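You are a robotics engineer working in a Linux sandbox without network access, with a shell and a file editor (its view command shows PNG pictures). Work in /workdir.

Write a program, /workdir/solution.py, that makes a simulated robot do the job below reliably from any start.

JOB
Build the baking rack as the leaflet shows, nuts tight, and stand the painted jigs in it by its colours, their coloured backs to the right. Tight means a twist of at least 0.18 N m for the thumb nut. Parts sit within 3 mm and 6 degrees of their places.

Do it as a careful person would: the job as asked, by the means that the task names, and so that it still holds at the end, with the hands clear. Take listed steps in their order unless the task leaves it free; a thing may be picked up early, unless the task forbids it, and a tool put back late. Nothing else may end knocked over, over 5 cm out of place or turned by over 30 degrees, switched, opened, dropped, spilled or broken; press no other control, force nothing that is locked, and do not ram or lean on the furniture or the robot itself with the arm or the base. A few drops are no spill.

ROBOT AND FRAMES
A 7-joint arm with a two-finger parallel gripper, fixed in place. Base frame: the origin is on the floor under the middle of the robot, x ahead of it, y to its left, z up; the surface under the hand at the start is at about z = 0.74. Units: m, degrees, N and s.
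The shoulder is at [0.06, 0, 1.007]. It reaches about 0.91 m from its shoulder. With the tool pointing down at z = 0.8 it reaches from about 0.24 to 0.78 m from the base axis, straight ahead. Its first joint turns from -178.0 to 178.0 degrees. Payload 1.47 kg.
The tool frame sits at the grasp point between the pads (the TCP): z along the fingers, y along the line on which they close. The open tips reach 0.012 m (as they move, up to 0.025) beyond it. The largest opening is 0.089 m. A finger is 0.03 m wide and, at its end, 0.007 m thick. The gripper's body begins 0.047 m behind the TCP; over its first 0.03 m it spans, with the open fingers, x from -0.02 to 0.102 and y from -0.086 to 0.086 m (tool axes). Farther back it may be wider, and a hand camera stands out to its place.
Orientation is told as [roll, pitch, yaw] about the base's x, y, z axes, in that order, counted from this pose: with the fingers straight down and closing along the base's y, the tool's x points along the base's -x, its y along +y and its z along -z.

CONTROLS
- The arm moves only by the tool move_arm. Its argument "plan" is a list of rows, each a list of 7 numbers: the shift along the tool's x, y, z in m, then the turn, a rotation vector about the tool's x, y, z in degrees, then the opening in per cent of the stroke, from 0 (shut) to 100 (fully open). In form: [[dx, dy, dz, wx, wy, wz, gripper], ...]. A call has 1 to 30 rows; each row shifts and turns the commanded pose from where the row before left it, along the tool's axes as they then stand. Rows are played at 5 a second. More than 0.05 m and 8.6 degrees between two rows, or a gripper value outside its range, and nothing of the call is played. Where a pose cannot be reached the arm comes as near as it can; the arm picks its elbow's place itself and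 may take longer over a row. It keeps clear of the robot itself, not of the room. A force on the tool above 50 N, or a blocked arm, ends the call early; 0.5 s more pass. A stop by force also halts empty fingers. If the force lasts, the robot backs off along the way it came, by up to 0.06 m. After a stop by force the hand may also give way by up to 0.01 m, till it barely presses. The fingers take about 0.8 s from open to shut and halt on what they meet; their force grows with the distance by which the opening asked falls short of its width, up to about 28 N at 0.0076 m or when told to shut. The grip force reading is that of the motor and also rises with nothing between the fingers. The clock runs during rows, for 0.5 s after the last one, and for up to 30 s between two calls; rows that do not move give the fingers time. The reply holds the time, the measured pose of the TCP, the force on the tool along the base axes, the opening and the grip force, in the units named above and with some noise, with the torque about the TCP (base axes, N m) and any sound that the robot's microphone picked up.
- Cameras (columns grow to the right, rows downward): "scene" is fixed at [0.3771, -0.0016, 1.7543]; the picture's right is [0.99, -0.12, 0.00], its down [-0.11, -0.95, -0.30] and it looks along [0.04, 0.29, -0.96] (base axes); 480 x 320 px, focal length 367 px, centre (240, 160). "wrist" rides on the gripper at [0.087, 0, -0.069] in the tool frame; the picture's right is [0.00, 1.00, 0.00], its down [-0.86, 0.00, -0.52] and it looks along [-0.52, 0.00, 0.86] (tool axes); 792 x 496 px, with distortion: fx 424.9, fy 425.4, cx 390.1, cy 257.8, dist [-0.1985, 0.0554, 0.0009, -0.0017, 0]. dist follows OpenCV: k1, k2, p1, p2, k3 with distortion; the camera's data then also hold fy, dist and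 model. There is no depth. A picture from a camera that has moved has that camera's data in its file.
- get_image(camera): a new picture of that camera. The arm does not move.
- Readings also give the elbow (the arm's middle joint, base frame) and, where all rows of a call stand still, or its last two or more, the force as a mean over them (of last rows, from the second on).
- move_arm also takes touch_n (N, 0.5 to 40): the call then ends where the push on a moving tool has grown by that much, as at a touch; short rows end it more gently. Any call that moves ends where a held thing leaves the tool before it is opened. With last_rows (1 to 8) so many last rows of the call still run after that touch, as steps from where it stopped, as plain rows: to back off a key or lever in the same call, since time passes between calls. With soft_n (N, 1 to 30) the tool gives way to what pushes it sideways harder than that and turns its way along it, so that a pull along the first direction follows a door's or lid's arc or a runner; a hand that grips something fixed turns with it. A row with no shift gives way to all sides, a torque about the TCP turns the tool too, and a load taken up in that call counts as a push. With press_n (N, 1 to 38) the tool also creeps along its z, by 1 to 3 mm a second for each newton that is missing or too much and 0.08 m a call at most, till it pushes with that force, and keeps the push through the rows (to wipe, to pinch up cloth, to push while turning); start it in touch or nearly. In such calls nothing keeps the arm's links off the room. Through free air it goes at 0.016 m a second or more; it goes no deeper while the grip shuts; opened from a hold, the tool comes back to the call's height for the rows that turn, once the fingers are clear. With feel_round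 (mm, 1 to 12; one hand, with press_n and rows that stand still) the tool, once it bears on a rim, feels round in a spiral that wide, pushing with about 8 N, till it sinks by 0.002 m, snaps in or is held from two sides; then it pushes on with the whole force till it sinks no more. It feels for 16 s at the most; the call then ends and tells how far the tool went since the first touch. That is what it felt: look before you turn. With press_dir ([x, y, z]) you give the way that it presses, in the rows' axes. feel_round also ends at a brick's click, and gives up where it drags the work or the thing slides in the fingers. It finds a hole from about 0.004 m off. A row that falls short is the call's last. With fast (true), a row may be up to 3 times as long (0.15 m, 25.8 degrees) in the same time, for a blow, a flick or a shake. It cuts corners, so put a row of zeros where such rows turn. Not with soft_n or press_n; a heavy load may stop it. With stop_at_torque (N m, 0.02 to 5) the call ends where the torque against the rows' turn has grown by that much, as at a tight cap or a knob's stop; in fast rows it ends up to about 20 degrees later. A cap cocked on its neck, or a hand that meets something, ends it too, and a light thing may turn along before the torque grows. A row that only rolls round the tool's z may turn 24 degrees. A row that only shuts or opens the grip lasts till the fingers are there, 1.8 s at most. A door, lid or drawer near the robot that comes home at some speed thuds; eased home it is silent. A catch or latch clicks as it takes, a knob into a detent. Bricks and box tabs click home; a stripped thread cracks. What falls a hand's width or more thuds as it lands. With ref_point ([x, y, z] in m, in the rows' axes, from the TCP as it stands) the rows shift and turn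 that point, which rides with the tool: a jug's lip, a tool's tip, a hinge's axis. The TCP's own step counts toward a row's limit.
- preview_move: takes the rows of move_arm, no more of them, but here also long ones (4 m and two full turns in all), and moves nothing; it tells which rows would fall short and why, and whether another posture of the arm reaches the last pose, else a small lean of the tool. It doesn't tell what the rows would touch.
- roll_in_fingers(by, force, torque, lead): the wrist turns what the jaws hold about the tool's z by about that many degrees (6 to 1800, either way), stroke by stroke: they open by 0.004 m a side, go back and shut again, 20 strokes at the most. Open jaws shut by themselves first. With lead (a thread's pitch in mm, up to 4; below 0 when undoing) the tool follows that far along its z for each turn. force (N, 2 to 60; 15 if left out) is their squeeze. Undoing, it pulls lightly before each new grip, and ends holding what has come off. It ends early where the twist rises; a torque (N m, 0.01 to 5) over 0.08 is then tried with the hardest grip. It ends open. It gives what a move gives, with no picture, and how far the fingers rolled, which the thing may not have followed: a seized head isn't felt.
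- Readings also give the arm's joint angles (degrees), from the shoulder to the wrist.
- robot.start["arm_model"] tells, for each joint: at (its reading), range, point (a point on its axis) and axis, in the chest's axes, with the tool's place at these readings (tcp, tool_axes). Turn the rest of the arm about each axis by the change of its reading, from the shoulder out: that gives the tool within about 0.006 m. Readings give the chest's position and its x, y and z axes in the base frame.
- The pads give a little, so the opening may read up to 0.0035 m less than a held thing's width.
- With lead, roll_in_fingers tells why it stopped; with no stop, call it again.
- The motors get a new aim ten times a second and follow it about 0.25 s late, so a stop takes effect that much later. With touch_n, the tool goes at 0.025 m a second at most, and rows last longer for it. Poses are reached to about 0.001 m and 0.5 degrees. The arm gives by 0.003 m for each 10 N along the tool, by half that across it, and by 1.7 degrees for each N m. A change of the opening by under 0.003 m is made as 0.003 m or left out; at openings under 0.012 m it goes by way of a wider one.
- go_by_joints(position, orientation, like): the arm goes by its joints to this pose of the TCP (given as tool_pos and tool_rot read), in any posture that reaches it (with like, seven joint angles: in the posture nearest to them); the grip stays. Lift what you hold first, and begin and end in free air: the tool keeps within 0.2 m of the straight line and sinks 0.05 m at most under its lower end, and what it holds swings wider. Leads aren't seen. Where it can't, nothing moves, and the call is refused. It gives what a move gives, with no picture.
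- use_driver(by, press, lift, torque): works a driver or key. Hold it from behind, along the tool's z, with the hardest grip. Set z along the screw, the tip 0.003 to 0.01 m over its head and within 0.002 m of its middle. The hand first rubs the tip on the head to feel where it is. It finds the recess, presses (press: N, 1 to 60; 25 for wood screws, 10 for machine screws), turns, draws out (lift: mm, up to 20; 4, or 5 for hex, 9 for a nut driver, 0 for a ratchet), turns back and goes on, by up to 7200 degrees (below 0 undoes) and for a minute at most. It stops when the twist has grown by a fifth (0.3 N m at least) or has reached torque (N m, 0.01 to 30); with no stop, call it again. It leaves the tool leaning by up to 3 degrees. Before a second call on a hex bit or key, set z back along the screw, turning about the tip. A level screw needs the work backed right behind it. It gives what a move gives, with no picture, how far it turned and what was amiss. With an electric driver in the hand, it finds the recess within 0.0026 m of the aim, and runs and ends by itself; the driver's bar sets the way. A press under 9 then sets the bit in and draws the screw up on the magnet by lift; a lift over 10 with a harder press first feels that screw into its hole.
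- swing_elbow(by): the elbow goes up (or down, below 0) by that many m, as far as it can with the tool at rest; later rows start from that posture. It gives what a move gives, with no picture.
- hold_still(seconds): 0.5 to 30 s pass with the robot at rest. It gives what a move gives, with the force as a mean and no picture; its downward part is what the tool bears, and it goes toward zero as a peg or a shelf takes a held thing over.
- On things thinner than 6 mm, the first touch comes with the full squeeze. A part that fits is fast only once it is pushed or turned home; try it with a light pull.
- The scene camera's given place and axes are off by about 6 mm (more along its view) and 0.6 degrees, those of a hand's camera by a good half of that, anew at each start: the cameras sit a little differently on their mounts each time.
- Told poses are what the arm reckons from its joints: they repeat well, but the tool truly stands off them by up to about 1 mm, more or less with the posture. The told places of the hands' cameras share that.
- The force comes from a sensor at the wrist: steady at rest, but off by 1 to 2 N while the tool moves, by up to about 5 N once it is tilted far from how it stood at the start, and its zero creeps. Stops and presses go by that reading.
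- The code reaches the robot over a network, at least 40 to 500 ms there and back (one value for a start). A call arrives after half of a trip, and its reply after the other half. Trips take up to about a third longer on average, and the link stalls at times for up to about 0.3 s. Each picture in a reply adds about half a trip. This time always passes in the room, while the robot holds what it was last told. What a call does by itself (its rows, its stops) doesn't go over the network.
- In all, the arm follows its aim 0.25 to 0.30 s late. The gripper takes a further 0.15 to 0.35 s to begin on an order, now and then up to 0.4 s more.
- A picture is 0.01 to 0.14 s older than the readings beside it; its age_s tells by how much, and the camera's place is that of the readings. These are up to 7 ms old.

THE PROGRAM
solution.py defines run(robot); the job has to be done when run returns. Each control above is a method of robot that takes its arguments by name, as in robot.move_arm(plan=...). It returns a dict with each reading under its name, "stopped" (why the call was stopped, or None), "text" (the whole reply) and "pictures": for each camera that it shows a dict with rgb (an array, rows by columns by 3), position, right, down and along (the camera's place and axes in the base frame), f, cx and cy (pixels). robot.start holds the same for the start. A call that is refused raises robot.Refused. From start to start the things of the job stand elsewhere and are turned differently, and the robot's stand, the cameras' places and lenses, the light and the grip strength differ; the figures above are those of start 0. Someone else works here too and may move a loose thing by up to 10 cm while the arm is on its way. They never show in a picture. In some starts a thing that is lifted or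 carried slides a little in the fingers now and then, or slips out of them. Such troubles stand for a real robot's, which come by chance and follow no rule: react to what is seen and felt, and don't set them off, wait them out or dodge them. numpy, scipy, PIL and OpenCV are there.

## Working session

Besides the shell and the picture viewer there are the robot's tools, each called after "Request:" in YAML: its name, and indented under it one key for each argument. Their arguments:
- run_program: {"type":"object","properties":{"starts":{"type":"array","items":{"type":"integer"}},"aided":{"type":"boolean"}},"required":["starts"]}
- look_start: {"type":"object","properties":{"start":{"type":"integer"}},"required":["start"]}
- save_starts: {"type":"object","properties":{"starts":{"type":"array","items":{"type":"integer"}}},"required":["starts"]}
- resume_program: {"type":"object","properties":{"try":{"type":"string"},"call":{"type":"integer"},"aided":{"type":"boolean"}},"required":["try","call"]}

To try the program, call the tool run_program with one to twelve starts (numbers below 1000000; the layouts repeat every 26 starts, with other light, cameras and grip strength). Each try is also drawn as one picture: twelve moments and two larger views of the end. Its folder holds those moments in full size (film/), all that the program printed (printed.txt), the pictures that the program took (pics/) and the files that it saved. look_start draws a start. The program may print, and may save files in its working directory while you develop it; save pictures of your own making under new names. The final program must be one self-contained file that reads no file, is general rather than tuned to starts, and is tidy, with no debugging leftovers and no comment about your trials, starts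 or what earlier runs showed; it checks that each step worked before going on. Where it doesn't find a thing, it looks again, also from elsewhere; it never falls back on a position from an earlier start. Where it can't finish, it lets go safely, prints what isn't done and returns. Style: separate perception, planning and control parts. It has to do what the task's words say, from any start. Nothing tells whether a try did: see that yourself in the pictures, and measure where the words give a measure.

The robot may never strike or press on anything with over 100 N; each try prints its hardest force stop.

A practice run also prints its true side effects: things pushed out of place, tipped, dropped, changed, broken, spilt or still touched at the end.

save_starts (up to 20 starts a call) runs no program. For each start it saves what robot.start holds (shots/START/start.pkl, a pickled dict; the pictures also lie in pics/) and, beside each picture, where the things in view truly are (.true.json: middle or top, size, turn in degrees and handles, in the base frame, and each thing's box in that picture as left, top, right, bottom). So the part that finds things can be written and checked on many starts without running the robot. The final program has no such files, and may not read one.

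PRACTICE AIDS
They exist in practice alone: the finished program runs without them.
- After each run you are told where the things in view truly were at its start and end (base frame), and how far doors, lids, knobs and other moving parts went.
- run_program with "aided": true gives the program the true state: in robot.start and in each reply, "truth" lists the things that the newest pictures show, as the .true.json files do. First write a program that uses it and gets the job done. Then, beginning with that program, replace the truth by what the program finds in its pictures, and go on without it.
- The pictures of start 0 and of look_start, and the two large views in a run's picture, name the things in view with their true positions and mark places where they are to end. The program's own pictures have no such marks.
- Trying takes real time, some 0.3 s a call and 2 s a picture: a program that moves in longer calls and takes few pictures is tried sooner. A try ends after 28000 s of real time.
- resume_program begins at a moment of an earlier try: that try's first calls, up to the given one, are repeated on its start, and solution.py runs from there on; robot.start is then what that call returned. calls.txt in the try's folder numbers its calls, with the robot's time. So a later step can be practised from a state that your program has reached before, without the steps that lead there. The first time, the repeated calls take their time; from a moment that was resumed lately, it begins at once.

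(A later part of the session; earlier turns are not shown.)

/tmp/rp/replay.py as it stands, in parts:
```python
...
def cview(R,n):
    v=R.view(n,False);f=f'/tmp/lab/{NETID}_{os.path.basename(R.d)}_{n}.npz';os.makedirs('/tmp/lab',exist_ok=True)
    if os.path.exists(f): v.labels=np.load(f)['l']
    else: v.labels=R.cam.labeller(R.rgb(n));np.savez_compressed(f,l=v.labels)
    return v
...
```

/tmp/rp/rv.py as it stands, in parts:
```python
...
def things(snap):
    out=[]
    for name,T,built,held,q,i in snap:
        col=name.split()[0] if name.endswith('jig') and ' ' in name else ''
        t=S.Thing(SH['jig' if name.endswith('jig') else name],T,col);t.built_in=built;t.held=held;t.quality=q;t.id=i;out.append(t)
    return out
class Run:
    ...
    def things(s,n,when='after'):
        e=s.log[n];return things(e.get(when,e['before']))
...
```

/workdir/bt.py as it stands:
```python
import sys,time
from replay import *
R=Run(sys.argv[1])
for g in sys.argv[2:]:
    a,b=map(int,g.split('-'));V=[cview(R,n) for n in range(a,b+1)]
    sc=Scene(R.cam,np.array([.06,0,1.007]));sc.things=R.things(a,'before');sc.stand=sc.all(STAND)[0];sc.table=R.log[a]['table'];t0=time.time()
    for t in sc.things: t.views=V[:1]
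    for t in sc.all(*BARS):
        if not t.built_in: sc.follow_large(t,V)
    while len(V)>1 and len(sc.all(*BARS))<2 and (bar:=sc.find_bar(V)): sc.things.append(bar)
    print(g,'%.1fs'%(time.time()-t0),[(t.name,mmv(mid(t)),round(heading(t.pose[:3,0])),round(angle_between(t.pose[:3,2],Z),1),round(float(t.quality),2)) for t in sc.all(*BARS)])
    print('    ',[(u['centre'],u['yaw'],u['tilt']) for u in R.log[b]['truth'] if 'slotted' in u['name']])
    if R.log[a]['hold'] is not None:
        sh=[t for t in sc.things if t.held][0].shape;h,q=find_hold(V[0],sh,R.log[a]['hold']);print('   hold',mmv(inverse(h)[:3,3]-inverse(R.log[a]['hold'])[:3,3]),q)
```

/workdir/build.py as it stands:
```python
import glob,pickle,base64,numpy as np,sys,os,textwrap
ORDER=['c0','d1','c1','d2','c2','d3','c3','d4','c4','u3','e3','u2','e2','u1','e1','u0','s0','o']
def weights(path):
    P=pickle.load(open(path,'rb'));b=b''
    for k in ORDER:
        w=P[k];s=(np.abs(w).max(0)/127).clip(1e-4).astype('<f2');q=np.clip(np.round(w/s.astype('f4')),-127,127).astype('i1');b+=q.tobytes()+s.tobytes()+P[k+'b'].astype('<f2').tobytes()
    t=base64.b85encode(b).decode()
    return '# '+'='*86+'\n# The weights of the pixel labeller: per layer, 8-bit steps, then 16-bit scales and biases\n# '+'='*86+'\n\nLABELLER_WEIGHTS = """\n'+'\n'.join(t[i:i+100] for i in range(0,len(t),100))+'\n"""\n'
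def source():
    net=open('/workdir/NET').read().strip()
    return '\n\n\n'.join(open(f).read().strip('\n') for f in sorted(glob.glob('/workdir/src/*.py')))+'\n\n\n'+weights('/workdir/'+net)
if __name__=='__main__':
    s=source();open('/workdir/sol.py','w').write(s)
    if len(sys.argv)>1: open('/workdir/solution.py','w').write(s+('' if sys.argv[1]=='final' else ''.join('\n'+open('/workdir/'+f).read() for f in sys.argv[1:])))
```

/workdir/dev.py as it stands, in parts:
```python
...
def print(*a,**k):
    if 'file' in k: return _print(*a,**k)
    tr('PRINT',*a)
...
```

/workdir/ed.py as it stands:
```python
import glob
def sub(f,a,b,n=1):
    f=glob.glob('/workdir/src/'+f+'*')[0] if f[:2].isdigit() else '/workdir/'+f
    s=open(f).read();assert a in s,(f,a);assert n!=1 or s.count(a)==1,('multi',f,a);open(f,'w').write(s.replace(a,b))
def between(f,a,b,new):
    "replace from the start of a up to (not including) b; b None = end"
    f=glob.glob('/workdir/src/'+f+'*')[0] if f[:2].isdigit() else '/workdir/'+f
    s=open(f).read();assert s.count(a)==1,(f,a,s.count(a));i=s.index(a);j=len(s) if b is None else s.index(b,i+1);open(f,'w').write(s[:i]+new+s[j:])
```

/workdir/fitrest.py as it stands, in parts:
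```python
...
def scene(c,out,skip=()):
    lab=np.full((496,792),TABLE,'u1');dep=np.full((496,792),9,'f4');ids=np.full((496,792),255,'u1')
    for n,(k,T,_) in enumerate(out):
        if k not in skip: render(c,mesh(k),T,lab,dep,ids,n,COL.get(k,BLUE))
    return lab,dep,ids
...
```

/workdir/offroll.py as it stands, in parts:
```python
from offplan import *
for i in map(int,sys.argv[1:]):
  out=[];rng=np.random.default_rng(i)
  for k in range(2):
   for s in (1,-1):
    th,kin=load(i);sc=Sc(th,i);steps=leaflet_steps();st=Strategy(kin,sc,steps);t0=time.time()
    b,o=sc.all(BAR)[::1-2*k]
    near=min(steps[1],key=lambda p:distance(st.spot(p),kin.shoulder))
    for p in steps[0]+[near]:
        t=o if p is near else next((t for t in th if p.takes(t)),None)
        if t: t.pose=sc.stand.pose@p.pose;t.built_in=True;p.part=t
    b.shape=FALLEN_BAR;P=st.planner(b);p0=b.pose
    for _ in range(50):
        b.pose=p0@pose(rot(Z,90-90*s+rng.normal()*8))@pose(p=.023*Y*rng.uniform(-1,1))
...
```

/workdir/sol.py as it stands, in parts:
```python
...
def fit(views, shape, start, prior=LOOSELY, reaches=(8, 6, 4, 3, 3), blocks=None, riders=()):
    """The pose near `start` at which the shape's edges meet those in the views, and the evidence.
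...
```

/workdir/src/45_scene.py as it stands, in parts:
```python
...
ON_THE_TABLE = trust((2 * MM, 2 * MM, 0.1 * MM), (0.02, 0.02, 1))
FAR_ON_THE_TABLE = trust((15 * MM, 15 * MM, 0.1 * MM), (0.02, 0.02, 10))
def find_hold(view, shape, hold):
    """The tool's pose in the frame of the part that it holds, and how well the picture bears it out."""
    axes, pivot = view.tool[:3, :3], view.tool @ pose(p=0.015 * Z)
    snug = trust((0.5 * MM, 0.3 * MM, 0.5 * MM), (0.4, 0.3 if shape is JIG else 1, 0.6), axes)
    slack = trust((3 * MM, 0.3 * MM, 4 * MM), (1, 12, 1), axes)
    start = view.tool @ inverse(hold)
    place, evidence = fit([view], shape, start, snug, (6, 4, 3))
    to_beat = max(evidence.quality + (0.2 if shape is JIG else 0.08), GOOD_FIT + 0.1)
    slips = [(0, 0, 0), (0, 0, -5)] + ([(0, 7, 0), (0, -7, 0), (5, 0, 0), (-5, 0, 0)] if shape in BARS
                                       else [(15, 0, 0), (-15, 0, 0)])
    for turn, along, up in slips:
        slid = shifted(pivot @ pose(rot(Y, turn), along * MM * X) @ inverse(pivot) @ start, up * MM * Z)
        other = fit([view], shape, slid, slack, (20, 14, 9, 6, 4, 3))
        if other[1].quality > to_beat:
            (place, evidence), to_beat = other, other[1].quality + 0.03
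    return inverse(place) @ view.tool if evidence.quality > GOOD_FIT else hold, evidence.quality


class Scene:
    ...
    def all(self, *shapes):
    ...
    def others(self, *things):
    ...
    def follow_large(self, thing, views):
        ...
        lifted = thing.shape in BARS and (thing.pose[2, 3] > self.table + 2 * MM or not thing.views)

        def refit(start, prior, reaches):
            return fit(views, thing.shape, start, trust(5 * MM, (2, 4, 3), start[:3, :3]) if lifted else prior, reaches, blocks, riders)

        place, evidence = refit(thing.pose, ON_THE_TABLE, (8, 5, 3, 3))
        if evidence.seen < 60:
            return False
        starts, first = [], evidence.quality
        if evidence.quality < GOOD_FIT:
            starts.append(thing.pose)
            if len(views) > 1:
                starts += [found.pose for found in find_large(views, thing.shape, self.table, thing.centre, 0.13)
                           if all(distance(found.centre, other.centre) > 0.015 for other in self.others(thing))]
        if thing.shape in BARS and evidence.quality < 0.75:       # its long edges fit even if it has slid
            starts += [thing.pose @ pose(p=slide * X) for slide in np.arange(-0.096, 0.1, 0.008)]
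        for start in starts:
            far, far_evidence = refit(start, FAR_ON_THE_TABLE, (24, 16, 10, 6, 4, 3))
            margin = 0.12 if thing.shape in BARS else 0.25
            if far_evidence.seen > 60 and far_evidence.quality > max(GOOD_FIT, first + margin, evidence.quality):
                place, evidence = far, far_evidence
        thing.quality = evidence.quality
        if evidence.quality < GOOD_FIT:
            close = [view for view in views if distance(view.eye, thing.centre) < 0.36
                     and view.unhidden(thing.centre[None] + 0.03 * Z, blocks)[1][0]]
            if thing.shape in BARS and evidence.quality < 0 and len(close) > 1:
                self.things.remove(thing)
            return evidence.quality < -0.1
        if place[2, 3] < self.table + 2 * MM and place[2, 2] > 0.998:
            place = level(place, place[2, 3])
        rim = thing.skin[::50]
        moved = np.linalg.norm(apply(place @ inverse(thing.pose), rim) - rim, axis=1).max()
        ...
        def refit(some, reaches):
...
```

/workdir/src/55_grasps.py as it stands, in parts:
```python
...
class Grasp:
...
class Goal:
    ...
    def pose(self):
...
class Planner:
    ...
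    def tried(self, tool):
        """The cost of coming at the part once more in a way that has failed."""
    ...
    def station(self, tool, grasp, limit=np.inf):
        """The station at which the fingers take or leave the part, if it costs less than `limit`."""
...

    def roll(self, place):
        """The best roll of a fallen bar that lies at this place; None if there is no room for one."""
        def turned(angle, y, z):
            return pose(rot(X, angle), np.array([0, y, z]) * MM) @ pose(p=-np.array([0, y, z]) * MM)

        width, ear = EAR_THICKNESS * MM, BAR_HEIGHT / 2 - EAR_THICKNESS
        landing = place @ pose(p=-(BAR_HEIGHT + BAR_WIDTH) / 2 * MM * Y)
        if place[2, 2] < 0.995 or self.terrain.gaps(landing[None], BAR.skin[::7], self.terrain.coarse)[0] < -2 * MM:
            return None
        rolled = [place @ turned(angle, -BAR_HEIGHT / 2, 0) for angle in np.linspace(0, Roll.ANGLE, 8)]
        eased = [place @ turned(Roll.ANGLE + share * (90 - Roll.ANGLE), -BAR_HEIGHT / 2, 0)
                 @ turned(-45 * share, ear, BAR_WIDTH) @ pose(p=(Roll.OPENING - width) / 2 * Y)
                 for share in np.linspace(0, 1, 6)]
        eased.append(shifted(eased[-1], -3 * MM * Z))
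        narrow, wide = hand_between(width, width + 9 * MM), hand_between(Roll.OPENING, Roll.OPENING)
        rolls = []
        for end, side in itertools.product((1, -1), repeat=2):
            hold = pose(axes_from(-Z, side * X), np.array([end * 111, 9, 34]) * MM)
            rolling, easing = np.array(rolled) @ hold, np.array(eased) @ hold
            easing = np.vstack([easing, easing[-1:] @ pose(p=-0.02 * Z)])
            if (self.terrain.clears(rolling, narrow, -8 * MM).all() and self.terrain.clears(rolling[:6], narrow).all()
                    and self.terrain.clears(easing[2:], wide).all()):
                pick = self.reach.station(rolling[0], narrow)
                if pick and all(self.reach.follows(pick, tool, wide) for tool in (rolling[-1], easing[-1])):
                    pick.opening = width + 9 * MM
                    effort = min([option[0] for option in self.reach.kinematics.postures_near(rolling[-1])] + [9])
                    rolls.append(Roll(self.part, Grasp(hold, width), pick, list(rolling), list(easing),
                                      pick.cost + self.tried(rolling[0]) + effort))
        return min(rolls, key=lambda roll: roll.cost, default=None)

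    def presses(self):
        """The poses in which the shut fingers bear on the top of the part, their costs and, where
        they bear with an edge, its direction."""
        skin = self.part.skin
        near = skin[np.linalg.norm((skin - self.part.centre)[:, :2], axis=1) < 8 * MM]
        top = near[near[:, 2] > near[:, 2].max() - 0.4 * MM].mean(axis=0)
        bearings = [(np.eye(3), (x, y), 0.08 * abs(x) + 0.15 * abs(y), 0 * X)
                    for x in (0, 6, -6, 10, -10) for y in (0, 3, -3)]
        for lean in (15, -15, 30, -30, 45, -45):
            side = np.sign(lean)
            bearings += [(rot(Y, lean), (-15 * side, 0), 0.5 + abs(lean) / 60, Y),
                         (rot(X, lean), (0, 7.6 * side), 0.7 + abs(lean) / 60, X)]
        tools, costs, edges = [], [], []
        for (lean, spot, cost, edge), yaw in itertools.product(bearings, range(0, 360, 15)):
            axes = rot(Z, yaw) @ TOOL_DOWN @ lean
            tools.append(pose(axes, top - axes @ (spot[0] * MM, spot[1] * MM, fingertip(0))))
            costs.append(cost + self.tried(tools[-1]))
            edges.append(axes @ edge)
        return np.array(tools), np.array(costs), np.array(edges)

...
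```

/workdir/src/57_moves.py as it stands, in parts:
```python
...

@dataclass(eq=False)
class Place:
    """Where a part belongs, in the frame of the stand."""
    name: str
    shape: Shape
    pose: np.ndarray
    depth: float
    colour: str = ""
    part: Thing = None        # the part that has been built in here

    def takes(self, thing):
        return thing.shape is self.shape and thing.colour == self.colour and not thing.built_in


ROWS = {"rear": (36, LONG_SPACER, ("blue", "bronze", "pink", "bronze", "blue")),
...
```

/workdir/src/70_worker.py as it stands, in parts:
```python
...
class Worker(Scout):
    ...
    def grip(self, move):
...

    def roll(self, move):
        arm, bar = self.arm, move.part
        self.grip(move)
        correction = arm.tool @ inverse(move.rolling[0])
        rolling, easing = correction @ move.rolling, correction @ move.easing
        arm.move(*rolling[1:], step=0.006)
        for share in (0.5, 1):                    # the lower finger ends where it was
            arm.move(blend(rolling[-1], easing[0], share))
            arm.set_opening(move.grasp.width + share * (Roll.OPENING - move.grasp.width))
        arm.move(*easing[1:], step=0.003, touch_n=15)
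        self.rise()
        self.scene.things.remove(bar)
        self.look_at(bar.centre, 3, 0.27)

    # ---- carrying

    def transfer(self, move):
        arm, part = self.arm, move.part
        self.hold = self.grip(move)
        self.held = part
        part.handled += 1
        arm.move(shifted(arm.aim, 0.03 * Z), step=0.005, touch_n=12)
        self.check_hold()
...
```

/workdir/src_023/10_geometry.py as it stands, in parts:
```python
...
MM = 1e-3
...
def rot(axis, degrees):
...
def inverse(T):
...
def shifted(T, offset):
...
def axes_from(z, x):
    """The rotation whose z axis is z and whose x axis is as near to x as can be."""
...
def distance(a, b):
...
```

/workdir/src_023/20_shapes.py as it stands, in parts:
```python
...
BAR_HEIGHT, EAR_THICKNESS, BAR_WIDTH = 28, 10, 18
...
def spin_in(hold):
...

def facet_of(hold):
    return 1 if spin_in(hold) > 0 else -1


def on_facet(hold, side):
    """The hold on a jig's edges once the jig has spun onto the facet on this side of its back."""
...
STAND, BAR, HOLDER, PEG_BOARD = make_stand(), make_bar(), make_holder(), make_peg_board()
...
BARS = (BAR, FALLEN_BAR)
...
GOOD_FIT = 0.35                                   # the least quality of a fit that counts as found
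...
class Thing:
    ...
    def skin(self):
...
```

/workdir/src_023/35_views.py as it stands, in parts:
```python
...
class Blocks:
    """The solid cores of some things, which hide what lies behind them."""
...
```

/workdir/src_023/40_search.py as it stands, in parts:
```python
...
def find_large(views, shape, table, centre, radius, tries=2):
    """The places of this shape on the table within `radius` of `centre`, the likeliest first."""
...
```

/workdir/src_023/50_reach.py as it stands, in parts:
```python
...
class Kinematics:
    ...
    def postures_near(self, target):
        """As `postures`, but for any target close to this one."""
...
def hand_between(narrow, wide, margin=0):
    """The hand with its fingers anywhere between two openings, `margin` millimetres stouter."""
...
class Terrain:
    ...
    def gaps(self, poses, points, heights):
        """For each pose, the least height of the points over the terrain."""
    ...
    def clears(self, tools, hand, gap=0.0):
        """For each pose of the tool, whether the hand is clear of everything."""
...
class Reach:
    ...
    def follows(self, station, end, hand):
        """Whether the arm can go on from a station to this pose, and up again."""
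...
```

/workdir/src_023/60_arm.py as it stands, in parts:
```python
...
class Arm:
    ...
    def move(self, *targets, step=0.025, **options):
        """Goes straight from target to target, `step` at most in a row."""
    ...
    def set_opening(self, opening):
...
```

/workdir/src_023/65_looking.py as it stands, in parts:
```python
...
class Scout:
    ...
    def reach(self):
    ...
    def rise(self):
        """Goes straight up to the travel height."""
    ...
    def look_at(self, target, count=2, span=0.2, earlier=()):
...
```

```bash
cd /workdir && awk '$1>364 && $1<392' runs/024_start24/moves.txt | cut -c1-200; echo; awk '$1>281 && $1<404' runs/024_start155/moves.txt | grep -v go_by | cut -c1-200; echo;  awk '$1>144 && $1<160' runs/024_start136/moves.txt | cut -c1-200; grep -n "class Evidence" -A 75 src/35*
```

```text
364.3 move_arm 7 {'touch_n': 6} [0.0, 0.0, 98.7] [301.6, 303.8, 811.0] [-0.3, -0.1, 0.3] w18.5  | 
367.4 move_arm 3 {'touch_n': 6} [0.3, -0.1, 31.0] [301.7, 304.1, 780.1] [-0.2, -0.2, 0.1] w18.5  | 
369.1 move_arm 4 {'touch_n': 4} [0.0, 0.0, 6.0] [301.7, 304.4, 774.3] [-0.1, -0.3, 0.4] w18.5  | 
370.8 move_arm 1 {} [0.0, 0.0, 0.0] [301.8, 304.4, 774.5] [-0.1, -0.2, 0.4] w10.0  | 
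374.6 move_arm 14 {} [0.1, -40.5, -25.4] [289.9, 347.3, 775.7] [-1.0, -0.3, -0.8] w10.0  | 
375.7 move_arm 1 {} [0.0, 3.7, 0.0] [290.0, 345.9, 778.3] [-0.8, -0.5, -2.7] w10.0  | 
377.7 move_arm 1 {} [0.0, 0.0, 0.0] [290.2, 346.1, 779.4] [-0.6, 0.1, -0.5] w17.9  | 
378.9 move_arm 1 {} [0.0, 3.8, 0.0] [291.0, 345.3, 782.7] [-0.5, -0.5, -0.2] w17.5  | 
380.4 move_arm 1 {} [0.0, 0.0, 0.0] [291.2, 344.3, 782.7] [-0.4, -0.6, 0.1] w24.8  | 
384.1 move_arm 14 {'touch_n': 15} [0.0, -5.9, -17.4] [286.7, 360.7, 790.8] [-0.4, -0.8, 0.3] w24.8  | 
386.2 move_arm 6 {} [-0.2, 89.3, -89.7] [287.4, 359.9, 916.7] [-0.4, -0.4, -0.1] w24.8  | 
388.2 move_arm 1 {} [0.0, 0.0, 0.0] [287.3, 359.9, 916.8] [-0.4, -0.4, -0.1] w88.8  | 
389.9 go_by_joints 0 {}  [372.4, 351.8, 921.2] [-0.2, 0.0, -0.1] w88.8  | 
391.4 go_by_joints 0 {}  [458.1, 342.5, 902.0] [-0.3, -0.2, 0.4] w88.8  | 

283.6 move_arm 3 {'touch_n': 6} [0.2, 0.2, 31.0] [294.1, 288.2, 779.8] [0.0, 0.1, 0.3] w18.8  | 
285.2 move_arm 4 {'touch_n': 4} [0.0, -0.0, 6.0] [294.5, 288.5, 773.8] [0.0, -0.3, 0.1] w18.8  | 
286.7 move_arm 1 {} [0.0, 0.0, 0.0] [294.3, 288.3, 773.8] [-0.4, -1.0, 0.3] w10.0  | 
290.8 move_arm 14 {} [0.2, -40.6, -25.0] [325.9, 320.1, 774.7] [-0.9, 2.1, -0.7] w10.0 stopped in row 14: the force on the tool passed its limit at | 
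291.8 move_arm 1 {} [-0.0, 3.6, 0.2] [325.4, 318.6, 777.7] [0.1, 1.3, -3.1] w10.0  | 
293.3 move_arm 1 {} [0.0, 0.0, 0.0] [325.5, 318.7, 778.3] [0.2, 1.5, -0.5] w17.6  | 
294.4 move_arm 1 {} [0.0, 3.8, 0.0] [323.7, 317.8, 781.0] [-0.3, 1.5, -2.0] w18.0  | 
295.8 move_arm 1 {} [0.0, 0.0, 0.0] [324.0, 317.8, 781.4] [-0.2, 1.4, -0.8] w24.8  | 
299.3 move_arm 13 {'touch_n': 15} [0.0, -5.9, -17.4] [335.1, 328.7, 789.3] [0.2, 0.9, -1.1] w24.8  | 
301.3 move_arm 6 {} [0.2, 90.3, -89.7] [334.9, 329.2, 917.8] [0.1, 0.6, -1.1] w24.8  | 
303.3 move_arm 1 {} [0.0, 0.0, 0.0] [334.9, 329.2, 917.4] [-0.1, 0.8, -1.1] w88.8  | 
324.8 move_arm 1 {} [0.0, 0.0, 0.0] [296.2, 291.5, 909.3] [0.0, -0.3, -0.3] w18.8  | 
329.5 move_arm 7 {'touch_n': 6} [0.1, 0.1, 98.5] [296.5, 291.6, 810.6] [0.2, -0.2, -0.2] w18.8  | 
332.4 move_arm 3 {'touch_n': 6} [1.1, 0.4, 31.0] [296.3, 290.6, 779.6] [0.3, -0.1, 0.0] w18.8  | 
333.8 move_arm 3 {'touch_n': 4} [0.0, 0.0, 6.0] [296.5, 290.8, 774.0] [-0.1, -0.2, -0.1] w18.8  | 
335.2 move_arm 1 {} [0.0, 0.0, 0.0] [296.4, 290.6, 774.1] [-0.4, 0.0, 0.2] w10.0  | 
339.1 move_arm 14 {} [-0.5, -40.3, -24.9] [329.2, 322.6, 775.4] [-0.1, 1.9, -2.0] w10.0  | 
340.2 move_arm 1 {} [0.0, 3.7, 0.0] [327.1, 320.5, 777.2] [-0.2, 1.4, -3.1] w10.0  | 
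342.0 move_arm 1 {} [0.0, 0.0, 0.0] [327.5, 320.9, 778.8] [0.0, 1.5, -1.1] w18.0  | 
343.0 move_arm 1 {} [0.0, 3.8, 0.0] [326.0, 320.1, 781.3] [-0.3, 1.6, -1.4] w18.0  | 
344.5 move_arm 1 {} [0.0, 0.0, 0.0] [326.0, 320.2, 781.6] [-0.5, 1.5, -0.4] w24.8  | 
347.9 move_arm 13 {'touch_n': 15} [0.0, -5.9, -17.4] [338.0, 331.3, 790.1] [0.0, 0.8, -0.6] w24.8  | 
350.0 move_arm 6 {} [0.0, 89.9, -89.6] [337.3, 331.2, 916.9] [-0.4, 1.0, -0.7] w24.8  | 
351.8 move_arm 1 {} [0.0, 0.0, 0.0] [337.3, 331.2, 916.5] [-0.3, 1.0, -1.0] w88.4  | 
373.6 move_arm 1 {} [0.0, 0.0, 0.0] [298.0, 293.6, 909.6] [-0.1, -0.3, 0.2] w18.8  | 
378.4 move_arm 7 {'touch_n': 6} [-0.0, 0.1, 98.9] [298.0, 293.3, 810.7] [0.0, -0.2, 0.2] w18.8  | 
381.2 move_arm 3 {'touch_n': 6} [0.4, 0.2, 31.0] [298.1, 292.6, 779.8] [0.1, -0.3, 0.0] w18.8  | 
382.9 move_arm 4 {'touch_n': 4} [-0.0, -0.0, 6.0] [298.5, 293.1, 774.0] [-0.1, -0.2, -0.1] w18.8  | 
384.5 move_arm 1 {} [0.0, 0.0, 0.0] [298.4, 292.9, 773.9] [-0.3, 0.0, -0.1] w10.0  | 
388.1 move_arm 14 {} [0.2, -40.5, -25.1] [330.8, 323.7, 775.8] [-0.4, 1.5, -1.1] w10.0  | 
389.2 move_arm 1 {} [0.0, 3.7, 0.0] [329.6, 323.2, 778.1] [-0.5, 1.2, -3.2] w10.0  | 
391.0 move_arm 1 {} [0.0, 0.0, 0.0] [329.7, 323.3, 778.3] [-0.2, 1.5, -1.0] w18.0  | 
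392.0 move_arm 1 {} [0.0, 3.8, 0.0] [328.9, 321.9, 781.8] [-0.1, 1.2, -1.6] w18.0  | 
393.5 move_arm 1 {} [0.0, 0.0, 0.0] [328.8, 322.1, 781.8] [-0.4, 1.2, -1.4] w25.2  | 
397.1 move_arm 14 {'touch_n': 15} [-0.0, -5.9, -17.4] [340.7, 333.4, 789.7] [-0.1, 1.0, -1.0] w24.8  | 
399.2 move_arm 6 {} [0.2, 90.1, -89.7] [340.0, 333.1, 917.0] [0.0, 0.9, -0.8] w24.8  | 
401.4 move_arm 1 {} [0.0, 0.0, 0.0] [340.0, 333.2, 917.1] [0.0, 0.9, -0.6] w88.8  | 

146.8 move_arm 3 {'touch_n': 6} [0.2, 0.0, 31.0] [505.2, 195.3, 777.4] [-0.1, 0.1, -0.1] w26.4  | 
148.3 move_arm 4 {'touch_n': 4} [0.0, 0.0, 6.0] [505.4, 195.3, 771.1] [-0.2, 0.1, 0.0] w26.4  | 
149.7 move_arm 1 {} [0.0, 0.0, 0.0] [505.4, 195.2, 771.2] [-0.1, 0.1, -0.2] w18.0  | 
152.5 move_arm 9 {'touch_n': 15} [0.6, -24.1, -18.0] [523.7, 212.2, 780.5] [-0.7, 0.8, -2.6] w18.0  | 
153.9 move_arm 1 {} [0.0, 0.0, 0.0] [523.5, 212.4, 781.1] [-0.2, 1.0, 0.0] w45.6  | 
155.1 move_arm 2 {} [-0.0, -0.0, -40.0] [543.2, 232.5, 809.6] [-0.2, 1.0, -0.2] w45.6  | 
156.5 move_arm 5 {} [0.3, 78.1, -80.9] [541.6, 231.3, 877.0] [-0.4, 0.7, -0.2] w45.6  | 
158.2 move_arm 1 {} [0.0, 0.0, 0.0] [541.4, 231.2, 876.7] [-0.5, 0.6, 0.0] w88.8  | 
120:class Evidence:
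121-    """How the edges in the pictures bear on a pose."""
122-    normal: np.ndarray = field(default_factory=lambda: np.zeros((6, 6)))    # of least squares
123-    pull: np.ndarray = field(default_factory=lambda: np.zeros(6))
124-    seen: float = 0                               # edge samples in plain view
125-    support: float = 0                            # those that were found, less those refuted
126-
127-    def __add__(self, other):
128-        return Evidence(self.normal + other.normal, self.pull + other.pull, self.seen + other.seen,
129-                        self.support + other.support)
130-
131-    @property
132-    def quality(self):
133-        return self.support / (self.seen + 5)
134-
135-
136-def gather_evidence(view, shape, place, reach, blocks=None, pivot=None):
137-    """Looks for each edge of the shape up to `reach` pixels to either side of its place."""
138-    pivot = place[:3, 3] if pivot is None else pivot
139-    points, tangents, inward, labels = shape.outline(apply(inverse(place), view.eye), place[2, :3])
140-    points, tangents, inward = apply(place, points), tangents @ place[:3, :3].T, inward @ place[:3, :3].T
141-    if shape is OPEN_FINGERS:
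142-        pixels, seen = view.project(points)
143-    else:
144-        pixels, seen = view.unhidden(points, blocks)
145-    if not seen.any():
146-        return Evidence()
147-    points, pixels, labels = points[seen], pixels[seen], labels[seen]
148-    nudges = np.stack([tangents[seen], inward[seen], *np.tile(np.eye(3)[:, None], (1, len(points), 1))])
149-    moves = (view.project(points + 1e-5 * nudges)[0] - pixels) / 1e-5
150-    outward = unit(moves[0] @ np.array([[0, 1], [-1, 0]]))
151-    outward *= np.where((outward * moves[1]).sum(axis=1) > 0, -1, 1)[:, None]
152-
153-    steps = np.arange(-reach - 2, reach + 3)
154-    bloom = OUTLINE_BLOOM * (labels == shape.body) * (shape in SMALL_PARTS)
155-    line = pixels[:, None] + outward[:, None] * (steps + bloom[:, None])[..., None]
156-    belief = view.belief(labels[:, None], line)
157-    signal = np.where((labels == WIRE)[:, None], 3 * np.gradient(belief, axis=1), 2 * belief - 1)
158-    before, after = signal[:, 1:-2], signal[:, 2:-1]
159-    strength = np.minimum(np.maximum(before, signal[:, :-3]), -np.minimum(after, signal[:, 3:]))
160-    crossing = (before > 0) & (after <= 0) & (strength > 0.2)
161-    if shape is not OPEN_FINGERS:
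162-        crossing &= view.label_at(line[:, 3:]) != FINGER
163-    offsets = np.where(crossing, steps[1:-2] + before / np.maximum(before - after, 1e-6), 1e3)
164-    nearest = np.arange(len(points)), np.abs(offsets).argmin(axis=1)
165-    offset, strength = offsets[nearest], np.clip(strength[nearest], 0, 1) * crossing[nearest]
166-
167-    slope = (moves[2:] * outward).sum(axis=2).T
168-    jacobian = np.hstack([slope, np.cross(points - pivot, slope)])
169-    weight = 0.2 * strength / (1 + (3 * offset / reach) ** 2) ** 2
170-    found = np.abs(offset) < np.maximum(1.3, 0.6 * MM * np.linalg.norm(slope, axis=1))
171-    refuted = ~found & (belief[:, reach] < 0.5) & (labels != WIRE)
172-    return Evidence(jacobian.T @ (jacobian * weight[:, None]), jacobian.T @ (weight * offset),
173-                    len(points), found.sum() - 0.5 * refuted.sum())
174-
175-
176-def trust(shift, turn, axes=np.eye(3)):
177-    """The weight of a belief about a pose that is good to these spreads along and about the axes."""
178-    spreads = np.concatenate([np.broadcast_to(shift, 3), np.radians(np.broadcast_to(turn, 3))])
179-    both = np.kron(np.eye(2), axes)
180-    return both @ np.diag(spreads ** -2.0) @ both.T
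181-
182-
183-def offset_between(place, origin):
184-    return np.concatenate([place[:3, 3] - origin[:3, 3], rotvec(place[:3, :3] @ origin[:3, :3].T)])
185-
186-
187-def stepped(place, step):
188-    return pose(twist(step)[:3, :3] @ place[:3, :3], place[:3, 3] + step[:3])
189-
190-
191-LOOSELY = trust(8 * MM, 20)
192-SAME_HEIGHT = trust((8 * MM, 8 * MM, 0.3 * MM), (2, 2, 20))
193-LEVEL = trust((15 * MM, 15 * MM, 1.5 * MM), (0.2, 0.2, 10))
194-
195-
```

```bash
cd /workdir && cat > p3.py <<'E'
from ed import *
sub('45','''    slips = [(0, 0, 0), (0, 0, -5)] + ([(0, 7, 0), (0, -7, 0), (5, 0, 0), (-5, 0, 0)] if shape in BARS
                                       else [(15, 0, 0), (-15, 0, 0)])
    for turn, along, up in slips:
        slid = shifted(pivot @ pose(rot(Y, turn), along * MM * X) @ inverse(pivot) @ start, up * MM * Z)
''','''    for turn, drop in ((0, 0), (0, 5), (15, 0), (-15, 0))[:0 if shape in BARS else None]:
        slid = shifted(pivot @ pose(rot(Y, turn)) @ inverse(pivot) @ start, -drop * MM * Z)
''')
between('55','@dataclass\nclass Roll:','@dataclass\nclass Tightening','''@dataclass
class Roll:
    """The hand takes a fallen bar by an ear and rolls it over its lower edge, past the tipping point.
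    Then it opens and draws back, so that the bar tips on until it stands."""
    part: Thing
    grasp: Grasp
    pick: Station
    rolling: list             # the tool's poses with the fingers shut
    cost: float

    ANGLE, PLAY, LIFT, RETREAT = 64, 0.009, 0.003, 0.03


''')
between('55','    def roll(self, place)','    def presses','''    def roll(self, place):
        """The best roll of a fallen bar that lies at this place; None if there is no room for one."""
        landing = place @ pose(p=-(BAR_HEIGHT + BAR_WIDTH) / 2 * MM * Y)
        if place[2, 2] < 0.995 or self.terrain.gaps(landing[None], BAR.skin[::7], self.terrain.coarse)[0] < -2 * MM:
            return None
        edge, width = pose(p=-BAR_HEIGHT / 2 * MM * Y), EAR_THICKNESS * MM
        rolled = np.array([place @ edge @ pose(rot(X, share * Roll.ANGLE), share ** 3 * Roll.LIFT * Z) @ inverse(edge)
                           for share in np.linspace(0, 1, 8)])
        hand, rolls = hand_between(width, width + Roll.PLAY), []
        for end, side in itertools.product((1, -1), repeat=2):
            hold = pose(axes_from(-Z, side * X), np.array([end * 115, 9, 34]) * MM)
            rolling = rolled @ hold
            away = rolling[-1] @ pose(p=-Roll.RETREAT * Z)
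            if self.terrain.clears(np.array([*rolling, away]), hand, -2 * MM).all():
                pick = self.reach.station(rolling[0], hand)
                if pick and all(self.reach.follows(pick, tool, hand) for tool in (rolling[-1], away)):
                    pick.opening = width + Roll.PLAY
                    effort = min([option[0] for option in self.reach.kinematics.postures_near(away)] + [9])
                    rolls.append(Roll(self.part, Grasp(hold, width), pick, list(rolling),
                                      pick.cost + self.tried(rolling[0]) + effort))
        return min(rolls, key=lambda roll: roll.cost, default=None)

''')
between('70','    def roll(self, move)','    # ---- carrying','''    def roll(self, move):
        arm, bar = self.arm, move.part
        self.grip(move)
        rolling = arm.tool @ inverse(move.rolling[0]) @ move.rolling
        arm.move(*rolling[1:], step=0.003, touch_n=15)
        arm.set_opening(move.pick.opening)
        arm.move(arm.aim @ pose(p=-Roll.RETREAT * Z), step=0.002)
        self.rise()
        self.scene.things.remove(bar)
        self.look_at(bar.centre, 3, 0.27)

''')
between('45','        starts, first = [], evidence.quality','        thing.quality = evidence.quality','''        starts, first = [], evidence
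        if evidence.quality < GOOD_FIT:
            starts.append(thing.pose)
            if len(views) > 1:
                starts += [found.pose for found in find_large(views, thing.shape, self.table, thing.centre, 0.13)
                           if all(distance(found.centre, other.centre) > 0.015 for other in self.others(thing))]
        for start in starts:
            far, far_evidence = refit(start, FAR_ON_THE_TABLE, (24, 16, 10, 6, 4, 3))
            if far_evidence.seen > 60 and far_evidence.quality > max(GOOD_FIT, first.quality + 0.25, evidence.quality):
                place, evidence = far, far_evidence
        if thing.shape in BARS and evidence.quality < 0.9:        # its long edges fit even if it has slid
            slides = [refit(place @ pose(p=slide * X), FAR_ON_THE_TABLE, (24, 16, 10, 6, 4, 3))
                      for slide in np.arange(-0.096, 0.1, 0.008)]
            place, evidence = max((place, evidence), *slides, key=lambda option: (
                option[1].quality - slide_doubt(distance(option[0][:3, 3], place[:3, 3]), views)))
''')
E
cp -r src src_024; python p3.py; cat > bt2.py <<'E'
import sys,time
from replay import *
for arg in sys.argv[1:]:
    r,g=arg.split(':');R=Run(r);a,b=map(int,g.split('-'));V=[cview(R,n) for n in range(a,b+1)];ths=R.things(a,'before')
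    for t in ths:
        if t.shape in BARS and not t.built_in and not t.held:
            us=[u for u in R.log[b]['truth'] if 'slotted' in u['name']]
            u=min(us,key=lambda u:distance(u['centre'],t.centre),default=None)
            B=Blocks([o for o in ths if o is not t]);p,e=fit(V,t.shape,t.pose,ON_THE_TABLE,(8,5,3,3),B)
            if e.seen<60 or not u: continue
            err=lambda p:round((np.array(u['centre'])-p[:3,3])@p[:3,0]*1e3)
            out={}
            for s in np.arange(-.096,.1,.008):
                p2,e2=fit(V,t.shape,p@pose(p=s*X),FAR_ON_THE_TABLE,(24,16,10,6,4,3),B);out[err(p2)]=(round(float(e2.quality),2),int(e2.seen))
            print(arg,t.name,'err',err(p),'q%.2f'%e.quality,e.seen,sorted(out.items(),key=lambda k:-k[1][0])[:4])
E
python build.py; python bt2.py 24_24:56-56 24_24:55-55 24_153:45-45 24_153:48-49 24_153:50-50 24_153:51-51 24_153:52-54 24_153:67-69 23_141:59-59 23_141:60-60 23_141:61-61 24_155:39-39 24_155:40-40
```

```text
24_24:56-56 fallen bar err 0 q0.51 148 [(72, (0.77, 100)), (64, (0.77, 105)), (80, (0.76, 94)), (88, (0.74, 89))]
24_24:55-55 fallen bar err 0 q0.79 150 [(46, (0.81, 119)), (64, (0.79, 107)), (56, (0.79, 112)), (40, (0.79, 123))]
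24_153:45-45 bar err 0 q0.46 177 [(36, (0.56, 134)), (72, (0.54, 90)), (43, (0.51, 127)), (1, (0.49, 178))]
24_153:48-49 bar err 36 q0.73 531 [(0, (0.95, 549)), (-36, (0.78, 500)), (36, (0.73, 531)), (-43, (0.67, 487))]
24_153:48-49 fallen bar err 7 q0.74 348 [(0, (0.88, 347)), (31, (0.54, 356)), (39, (0.53, 349)), (-27, (0.53, 347))]
24_153:50-50 bar err 0 q0.91 72 [(0, (0.91, 72)), (25, (0.6, 39)), (15, (0.57, 53)), (31, (0.41, 35))]
24_153:50-50 fallen bar err 7 q0.79 79 [(1, (0.93, 83)), (23, (0.68, 69)), (31, (0.65, 63)), (39, (0.62, 58))]
24_153:51-51 fallen bar err 7 q0.79 77 [(1, (0.94, 81)), (15, (0.74, 71)), (27, (0.68, 63)), (39, (0.6, 55))]
24_153:52-54 bar err 0 q0.85 553 [(0, (0.86, 553)), (37, (0.82, 461)), (36, (0.8, 462)), (73, (0.79, 370))]
24_153:52-54 fallen bar err 7 q0.77 470 [(0, (0.94, 470)), (23, (0.65, 459)), (31, (0.6, 453)), (-28, (0.59, 484))]
24_153:67-69 bar err 0 q0.78 557 [(0, (0.79, 557)), (37, (0.74, 471)), (36, (0.74, 471)), (73, (0.71, 380))]
24_153:67-69 fallen bar err 7 q0.75 470 [(0, (0.91, 474)), (-16, (0.69, 483)), (39, (0.56, 443)), (-31, (0.56, 483))]
23_141:60-60 bar err -7 q0.65 128 [(1, (0.96, 136)), (-35, (0.77, 93)), (-43, (0.7, 84)), (-24, (0.64, 108))]
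23_141:61-61 bar err 1 q0.96 285 [(1, (0.96, 285)), (37, (0.85, 241)), (73, (0.82, 197)), (43, (0.76, 233))]
23_141:61-61 bar err -7 q0.64 261 [(1, (0.93, 257)), (37, (0.82, 213)), (73, (0.8, 169)), (80, (0.74, 159))]
24_155:39-39 fallen bar err 1 q0.94 81 [(1, (0.94, 81)), (17, (0.72, 70)), (25, (0.66, 65)), (33, (0.63, 60))]
24_155:40-40 fallen bar err 0 q0.94 79 [(0, (0.94, 79)), (16, (0.71, 68)), (27, (0.65, 61)), (40, (0.58, 52))]
```

```bash
cd /workdir && cat > p4.py <<'E'
from ed import *
between('45','        if thing.shape in BARS and evidence.quality < 0.9:','        thing.quality = evidence.quality','''        if thing.shape in BARS and evidence.quality < 0.85:       # its long edges fit even if it has slid
            slid = max((refit(place @ pose(p=slide * X), FAR_ON_THE_TABLE, (24, 16, 10, 6, 4, 3))
                        for slide in np.arange(-0.096, 0.1, 0.008)), key=lambda result: result[1].support)
            if slid[1].support > evidence.support + 0.1 * evidence.seen and slid[1].quality > evidence.quality + 0.08:
                place, evidence = slid
''')
sub('20','''def facet_of(hold):
    return 1 if spin_in(hold) > 0 else -1


''','')
E
python p4.py; python build.py; python bt.py 23_141 60-60 61-61 92-93; python bt.py 24_153 45-45 48-49 52-54; python bt.py 24_24 55-55 56-56; sed -n '/def follow_large/,/def follow_part/p' src/45*; grep -n "facet_of" *.py | grep -v "^sol" | head -3
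```

```text
60-60 0.4s [('bar', [424.3, 275.1, 753.7], 139, np.float64(0.0), 0.92), ('bar', [475.9, 294.0, 753.6], 135, np.float64(0.0), 0.96)]
     [([0.424, 0.276, 0.754], -41.0, 0), ([0.476, 0.295, 0.754], -45.0, 0)]
61-61 0.7s [('bar', [423.9, 274.9, 753.7], 139, np.float64(0.0), 0.96), ('bar', [476.4, 293.5, 753.6], 135, np.float64(0.0), 0.93)]
     [([0.424, 0.276, 0.754], -41.0, 0), ([0.476, 0.295, 0.754], -45.0, 0)]
92-93 3.5s [('bar', [546.8, 371.4, 767.0], 137, np.float64(0.0), 0.16)]
     [([0.545, 0.372, 0.78], -44.0, 4), ([0.561, 0.379, 0.757], -38.0, 90)]
45-45 0.5s [('bar', [548.2, 233.7, 752.6], 124, np.float64(0.0), 0.46), ('fallen bar', [431.5, 227.5, 893.4], 137, np.float64(0.4), 0.33)]
     [([0.459, 0.178, 0.762], -30.0, 90), ([0.549, 0.234, 0.754], -56.0, 0)]
   hold [-0.0, 0.1, -0.1] 0.723404255319149
48-49 2.1s [('bar', [548.2, 233.2, 752.6], 124, np.float64(0.0), 0.95), ('fallen bar', [454.3, 181.7, 748.8], 150, np.float64(0.0), 0.89)]
     [([0.455, 0.182, 0.749], -30.0, 90), ([0.549, 0.234, 0.754], -56.0, 0)]
52-54 1.2s [('bar', [548.7, 233.6, 752.6], 124, np.float64(0.0), 0.85), ('fallen bar', [454.6, 181.6, 748.9], 150, np.float64(0.0), 0.94)]
     [([0.455, 0.182, 0.749], -30.0, 90), ([0.549, 0.234, 0.754], -56.0, 0)]
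55-55 0.3s [('bar', [598.1, 424.0, 761.8], 136, np.float64(0.9), 0.54), ('fallen bar', [403.7, 347.7, 749.1], -167, np.float64(0.0), 0.79)]
     [([0.599, 0.424, 0.762], -44.0, 0), ([0.404, 0.347, 0.749], 13.0, 90)]
56-56 0.2s [('bar', [598.1, 424.0, 761.8], 136, np.float64(0.9), 0.54), ('fallen bar', [403.7, 347.8, 749.1], -167, np.float64(0.0), 0.51)]
     [([0.599, 0.424, 0.762], -44.0, 0), ([0.404, 0.347, 0.749], 13.0, 90)]
    def follow_large(self, thing, views):
        bars = [bar for bar in self.all(BAR) if bar.built_in and thing is self.stand]
        riders = [(BAR, inverse(thing.pose) @ bar.pose) for bar in bars]
        blocks = Blocks(self.others(thing))
        lifted = thing.shape in BARS and (thing.pose[2, 3] > self.table + 2 * MM or not thing.views)

        def refit(start, prior, reaches):
            return fit(views, thing.shape, start, trust(5 * MM, (2, 4, 3), start[:3, :3]) if lifted else prior, reaches, blocks, riders)

        place, evidence = refit(thing.pose, ON_THE_TABLE, (8, 5, 3, 3))
        if evidence.seen < 60:
            return False
        starts, first = [], evidence
        if evidence.quality < GOOD_FIT:
            starts.append(thing.pose)
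            if len(views) > 1:
                starts += [found.pose for found in find_large(views, thing.shape, self.table, thing.centre, 0.13)
                           if all(distance(found.centre, other.centre) > 0.015 for other in self.others(thing))]
        for start in starts:
            far, far_evidence = refit(start, FAR_ON_THE_TABLE, (24, 16, 10, 6, 4, 3))
            if far_evidence.seen > 60 and far_evidence.quality > max(GOOD_FIT, first.quality + 0.25, evidence.quality):
                place, evidence = far, far_evidence
        if thing.shape in BARS and evidence.quality < 0.85:       # its long edges fit even if it has slid
            slid = max((refit(place @ pose(p=slide * X), FAR_ON_THE_TABLE, (24, 16, 10, 6, 4, 3))
                        for slide in np.arange(-0.096, 0.1, 0.008)), key=lambda result: result[1].support)
            if slid[1].support > evidence.support + 0.1 * evidence.seen and slid[1].quality > evidence.quality + 0.08:
                place, evidence = slid
        thing.quality = evidence.quality
        if evidence.quality < GOOD_FIT:
            close = [view for view in views if distance(view.eye, thing.centre) < 0.36
                     and view.unhidden(thing.centre[None] + 0.03 * Z, blocks)[1][0]]
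            if thing.shape in BARS and evidence.quality < 0 and len(close) > 1:
                self.things.remove(thing)
            return evidence.quality < -0.1
        if place[2, 3] < self.table + 2 * MM and place[2, 2] > 0.998:
            place = level(place, place[2, 3])
        rim = thing.skin[::50]
        moved = np.linalg.norm(apply(place @ inverse(thing.pose), rim) - rim, axis=1).max()
        self.move_large(thing, place)
        thing.views = views[:1]
        return moved > 3 * MM

    def follow_part(self, part, views):
hookerr2.py:20:            T,c=held_pose(U[0],e['tool'],h0);D=inverse(B)@T;pl['facet']=facet_of(h0) if by_the_edges(h0) else 0;pl['h0']=h0
p4.py:8:sub('20','''def facet_of(hold):
tpose.py:17:    opts=[hold]+([on_facet(hold,facet_of(hold)),on_facet(hold,-facet_of(hold))] if by_the_edges(hold) else [])
```

```bash
cd /workdir && timeout 170 python offroll.py 24 15 21; tail -3 lab.log; grep -n "" runs/024_start24/calls.txt | awk 'NR>130 && NR<160' | cut -c1-100
```

```text
24 ['PT1>1/0.2 roll/0.3 4s', 'PT1>1/0.4 roll/0.3 4s', 'PT1>1/1.0 roll/0.3 6s', 'PT1>1/0.4 roll/0.3 7s']
15 ['T1>1/2.5 roll/0.3 14s', 'T1>1/1.6 roll/0.3 11s', 'T1>1/0.7 roll/0.3 13s', 'T1>1/0.7 roll/0.3 10s']
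21 ['T1>1/1.6 roll/0.6 4s', 'T1>1/1.5 roll/0.6 5s', 'roll/2.6 0s', 'T1>1/2.8 roll/0.4 6s']
23_152 262 140 138
23_153 292 140 125
23_155 202 140 139
131:131 333.6 s move_arm
132:132 334.1 s get_image
133:133 335.9 s move_arm
134:134 337.9 s move_arm
135:135 339.4 s move_arm
136:136 341.1 s move_arm
137:137 343.0 s move_arm
138:138 344.9 s move_arm
139:139 347.2 s go_by_joints
140:140 347.6 s get_image
141:141 350.8 s go_by_joints
142:142 351.1 s get_image
143:143 356.4 s go_by_joints
144:144 356.7 s get_image
145:145 359.4 s move_arm
146:146 364.3 s move_arm
147:147 364.6 s get_image
148:148 367.4 s move_arm
149:149 369.1 s move_arm
150:150 370.8 s move_arm
151:151 374.6 s move_arm
152:152 375.7 s move_arm
153:153 377.7 s move_arm
154:154 378.9 s move_arm
155:155 380.4 s move_arm
156:156 384.1 s move_arm
157:157 386.2 s move_arm
158:158 388.2 s move_arm
159:159 389.9 s go_by_joints
```

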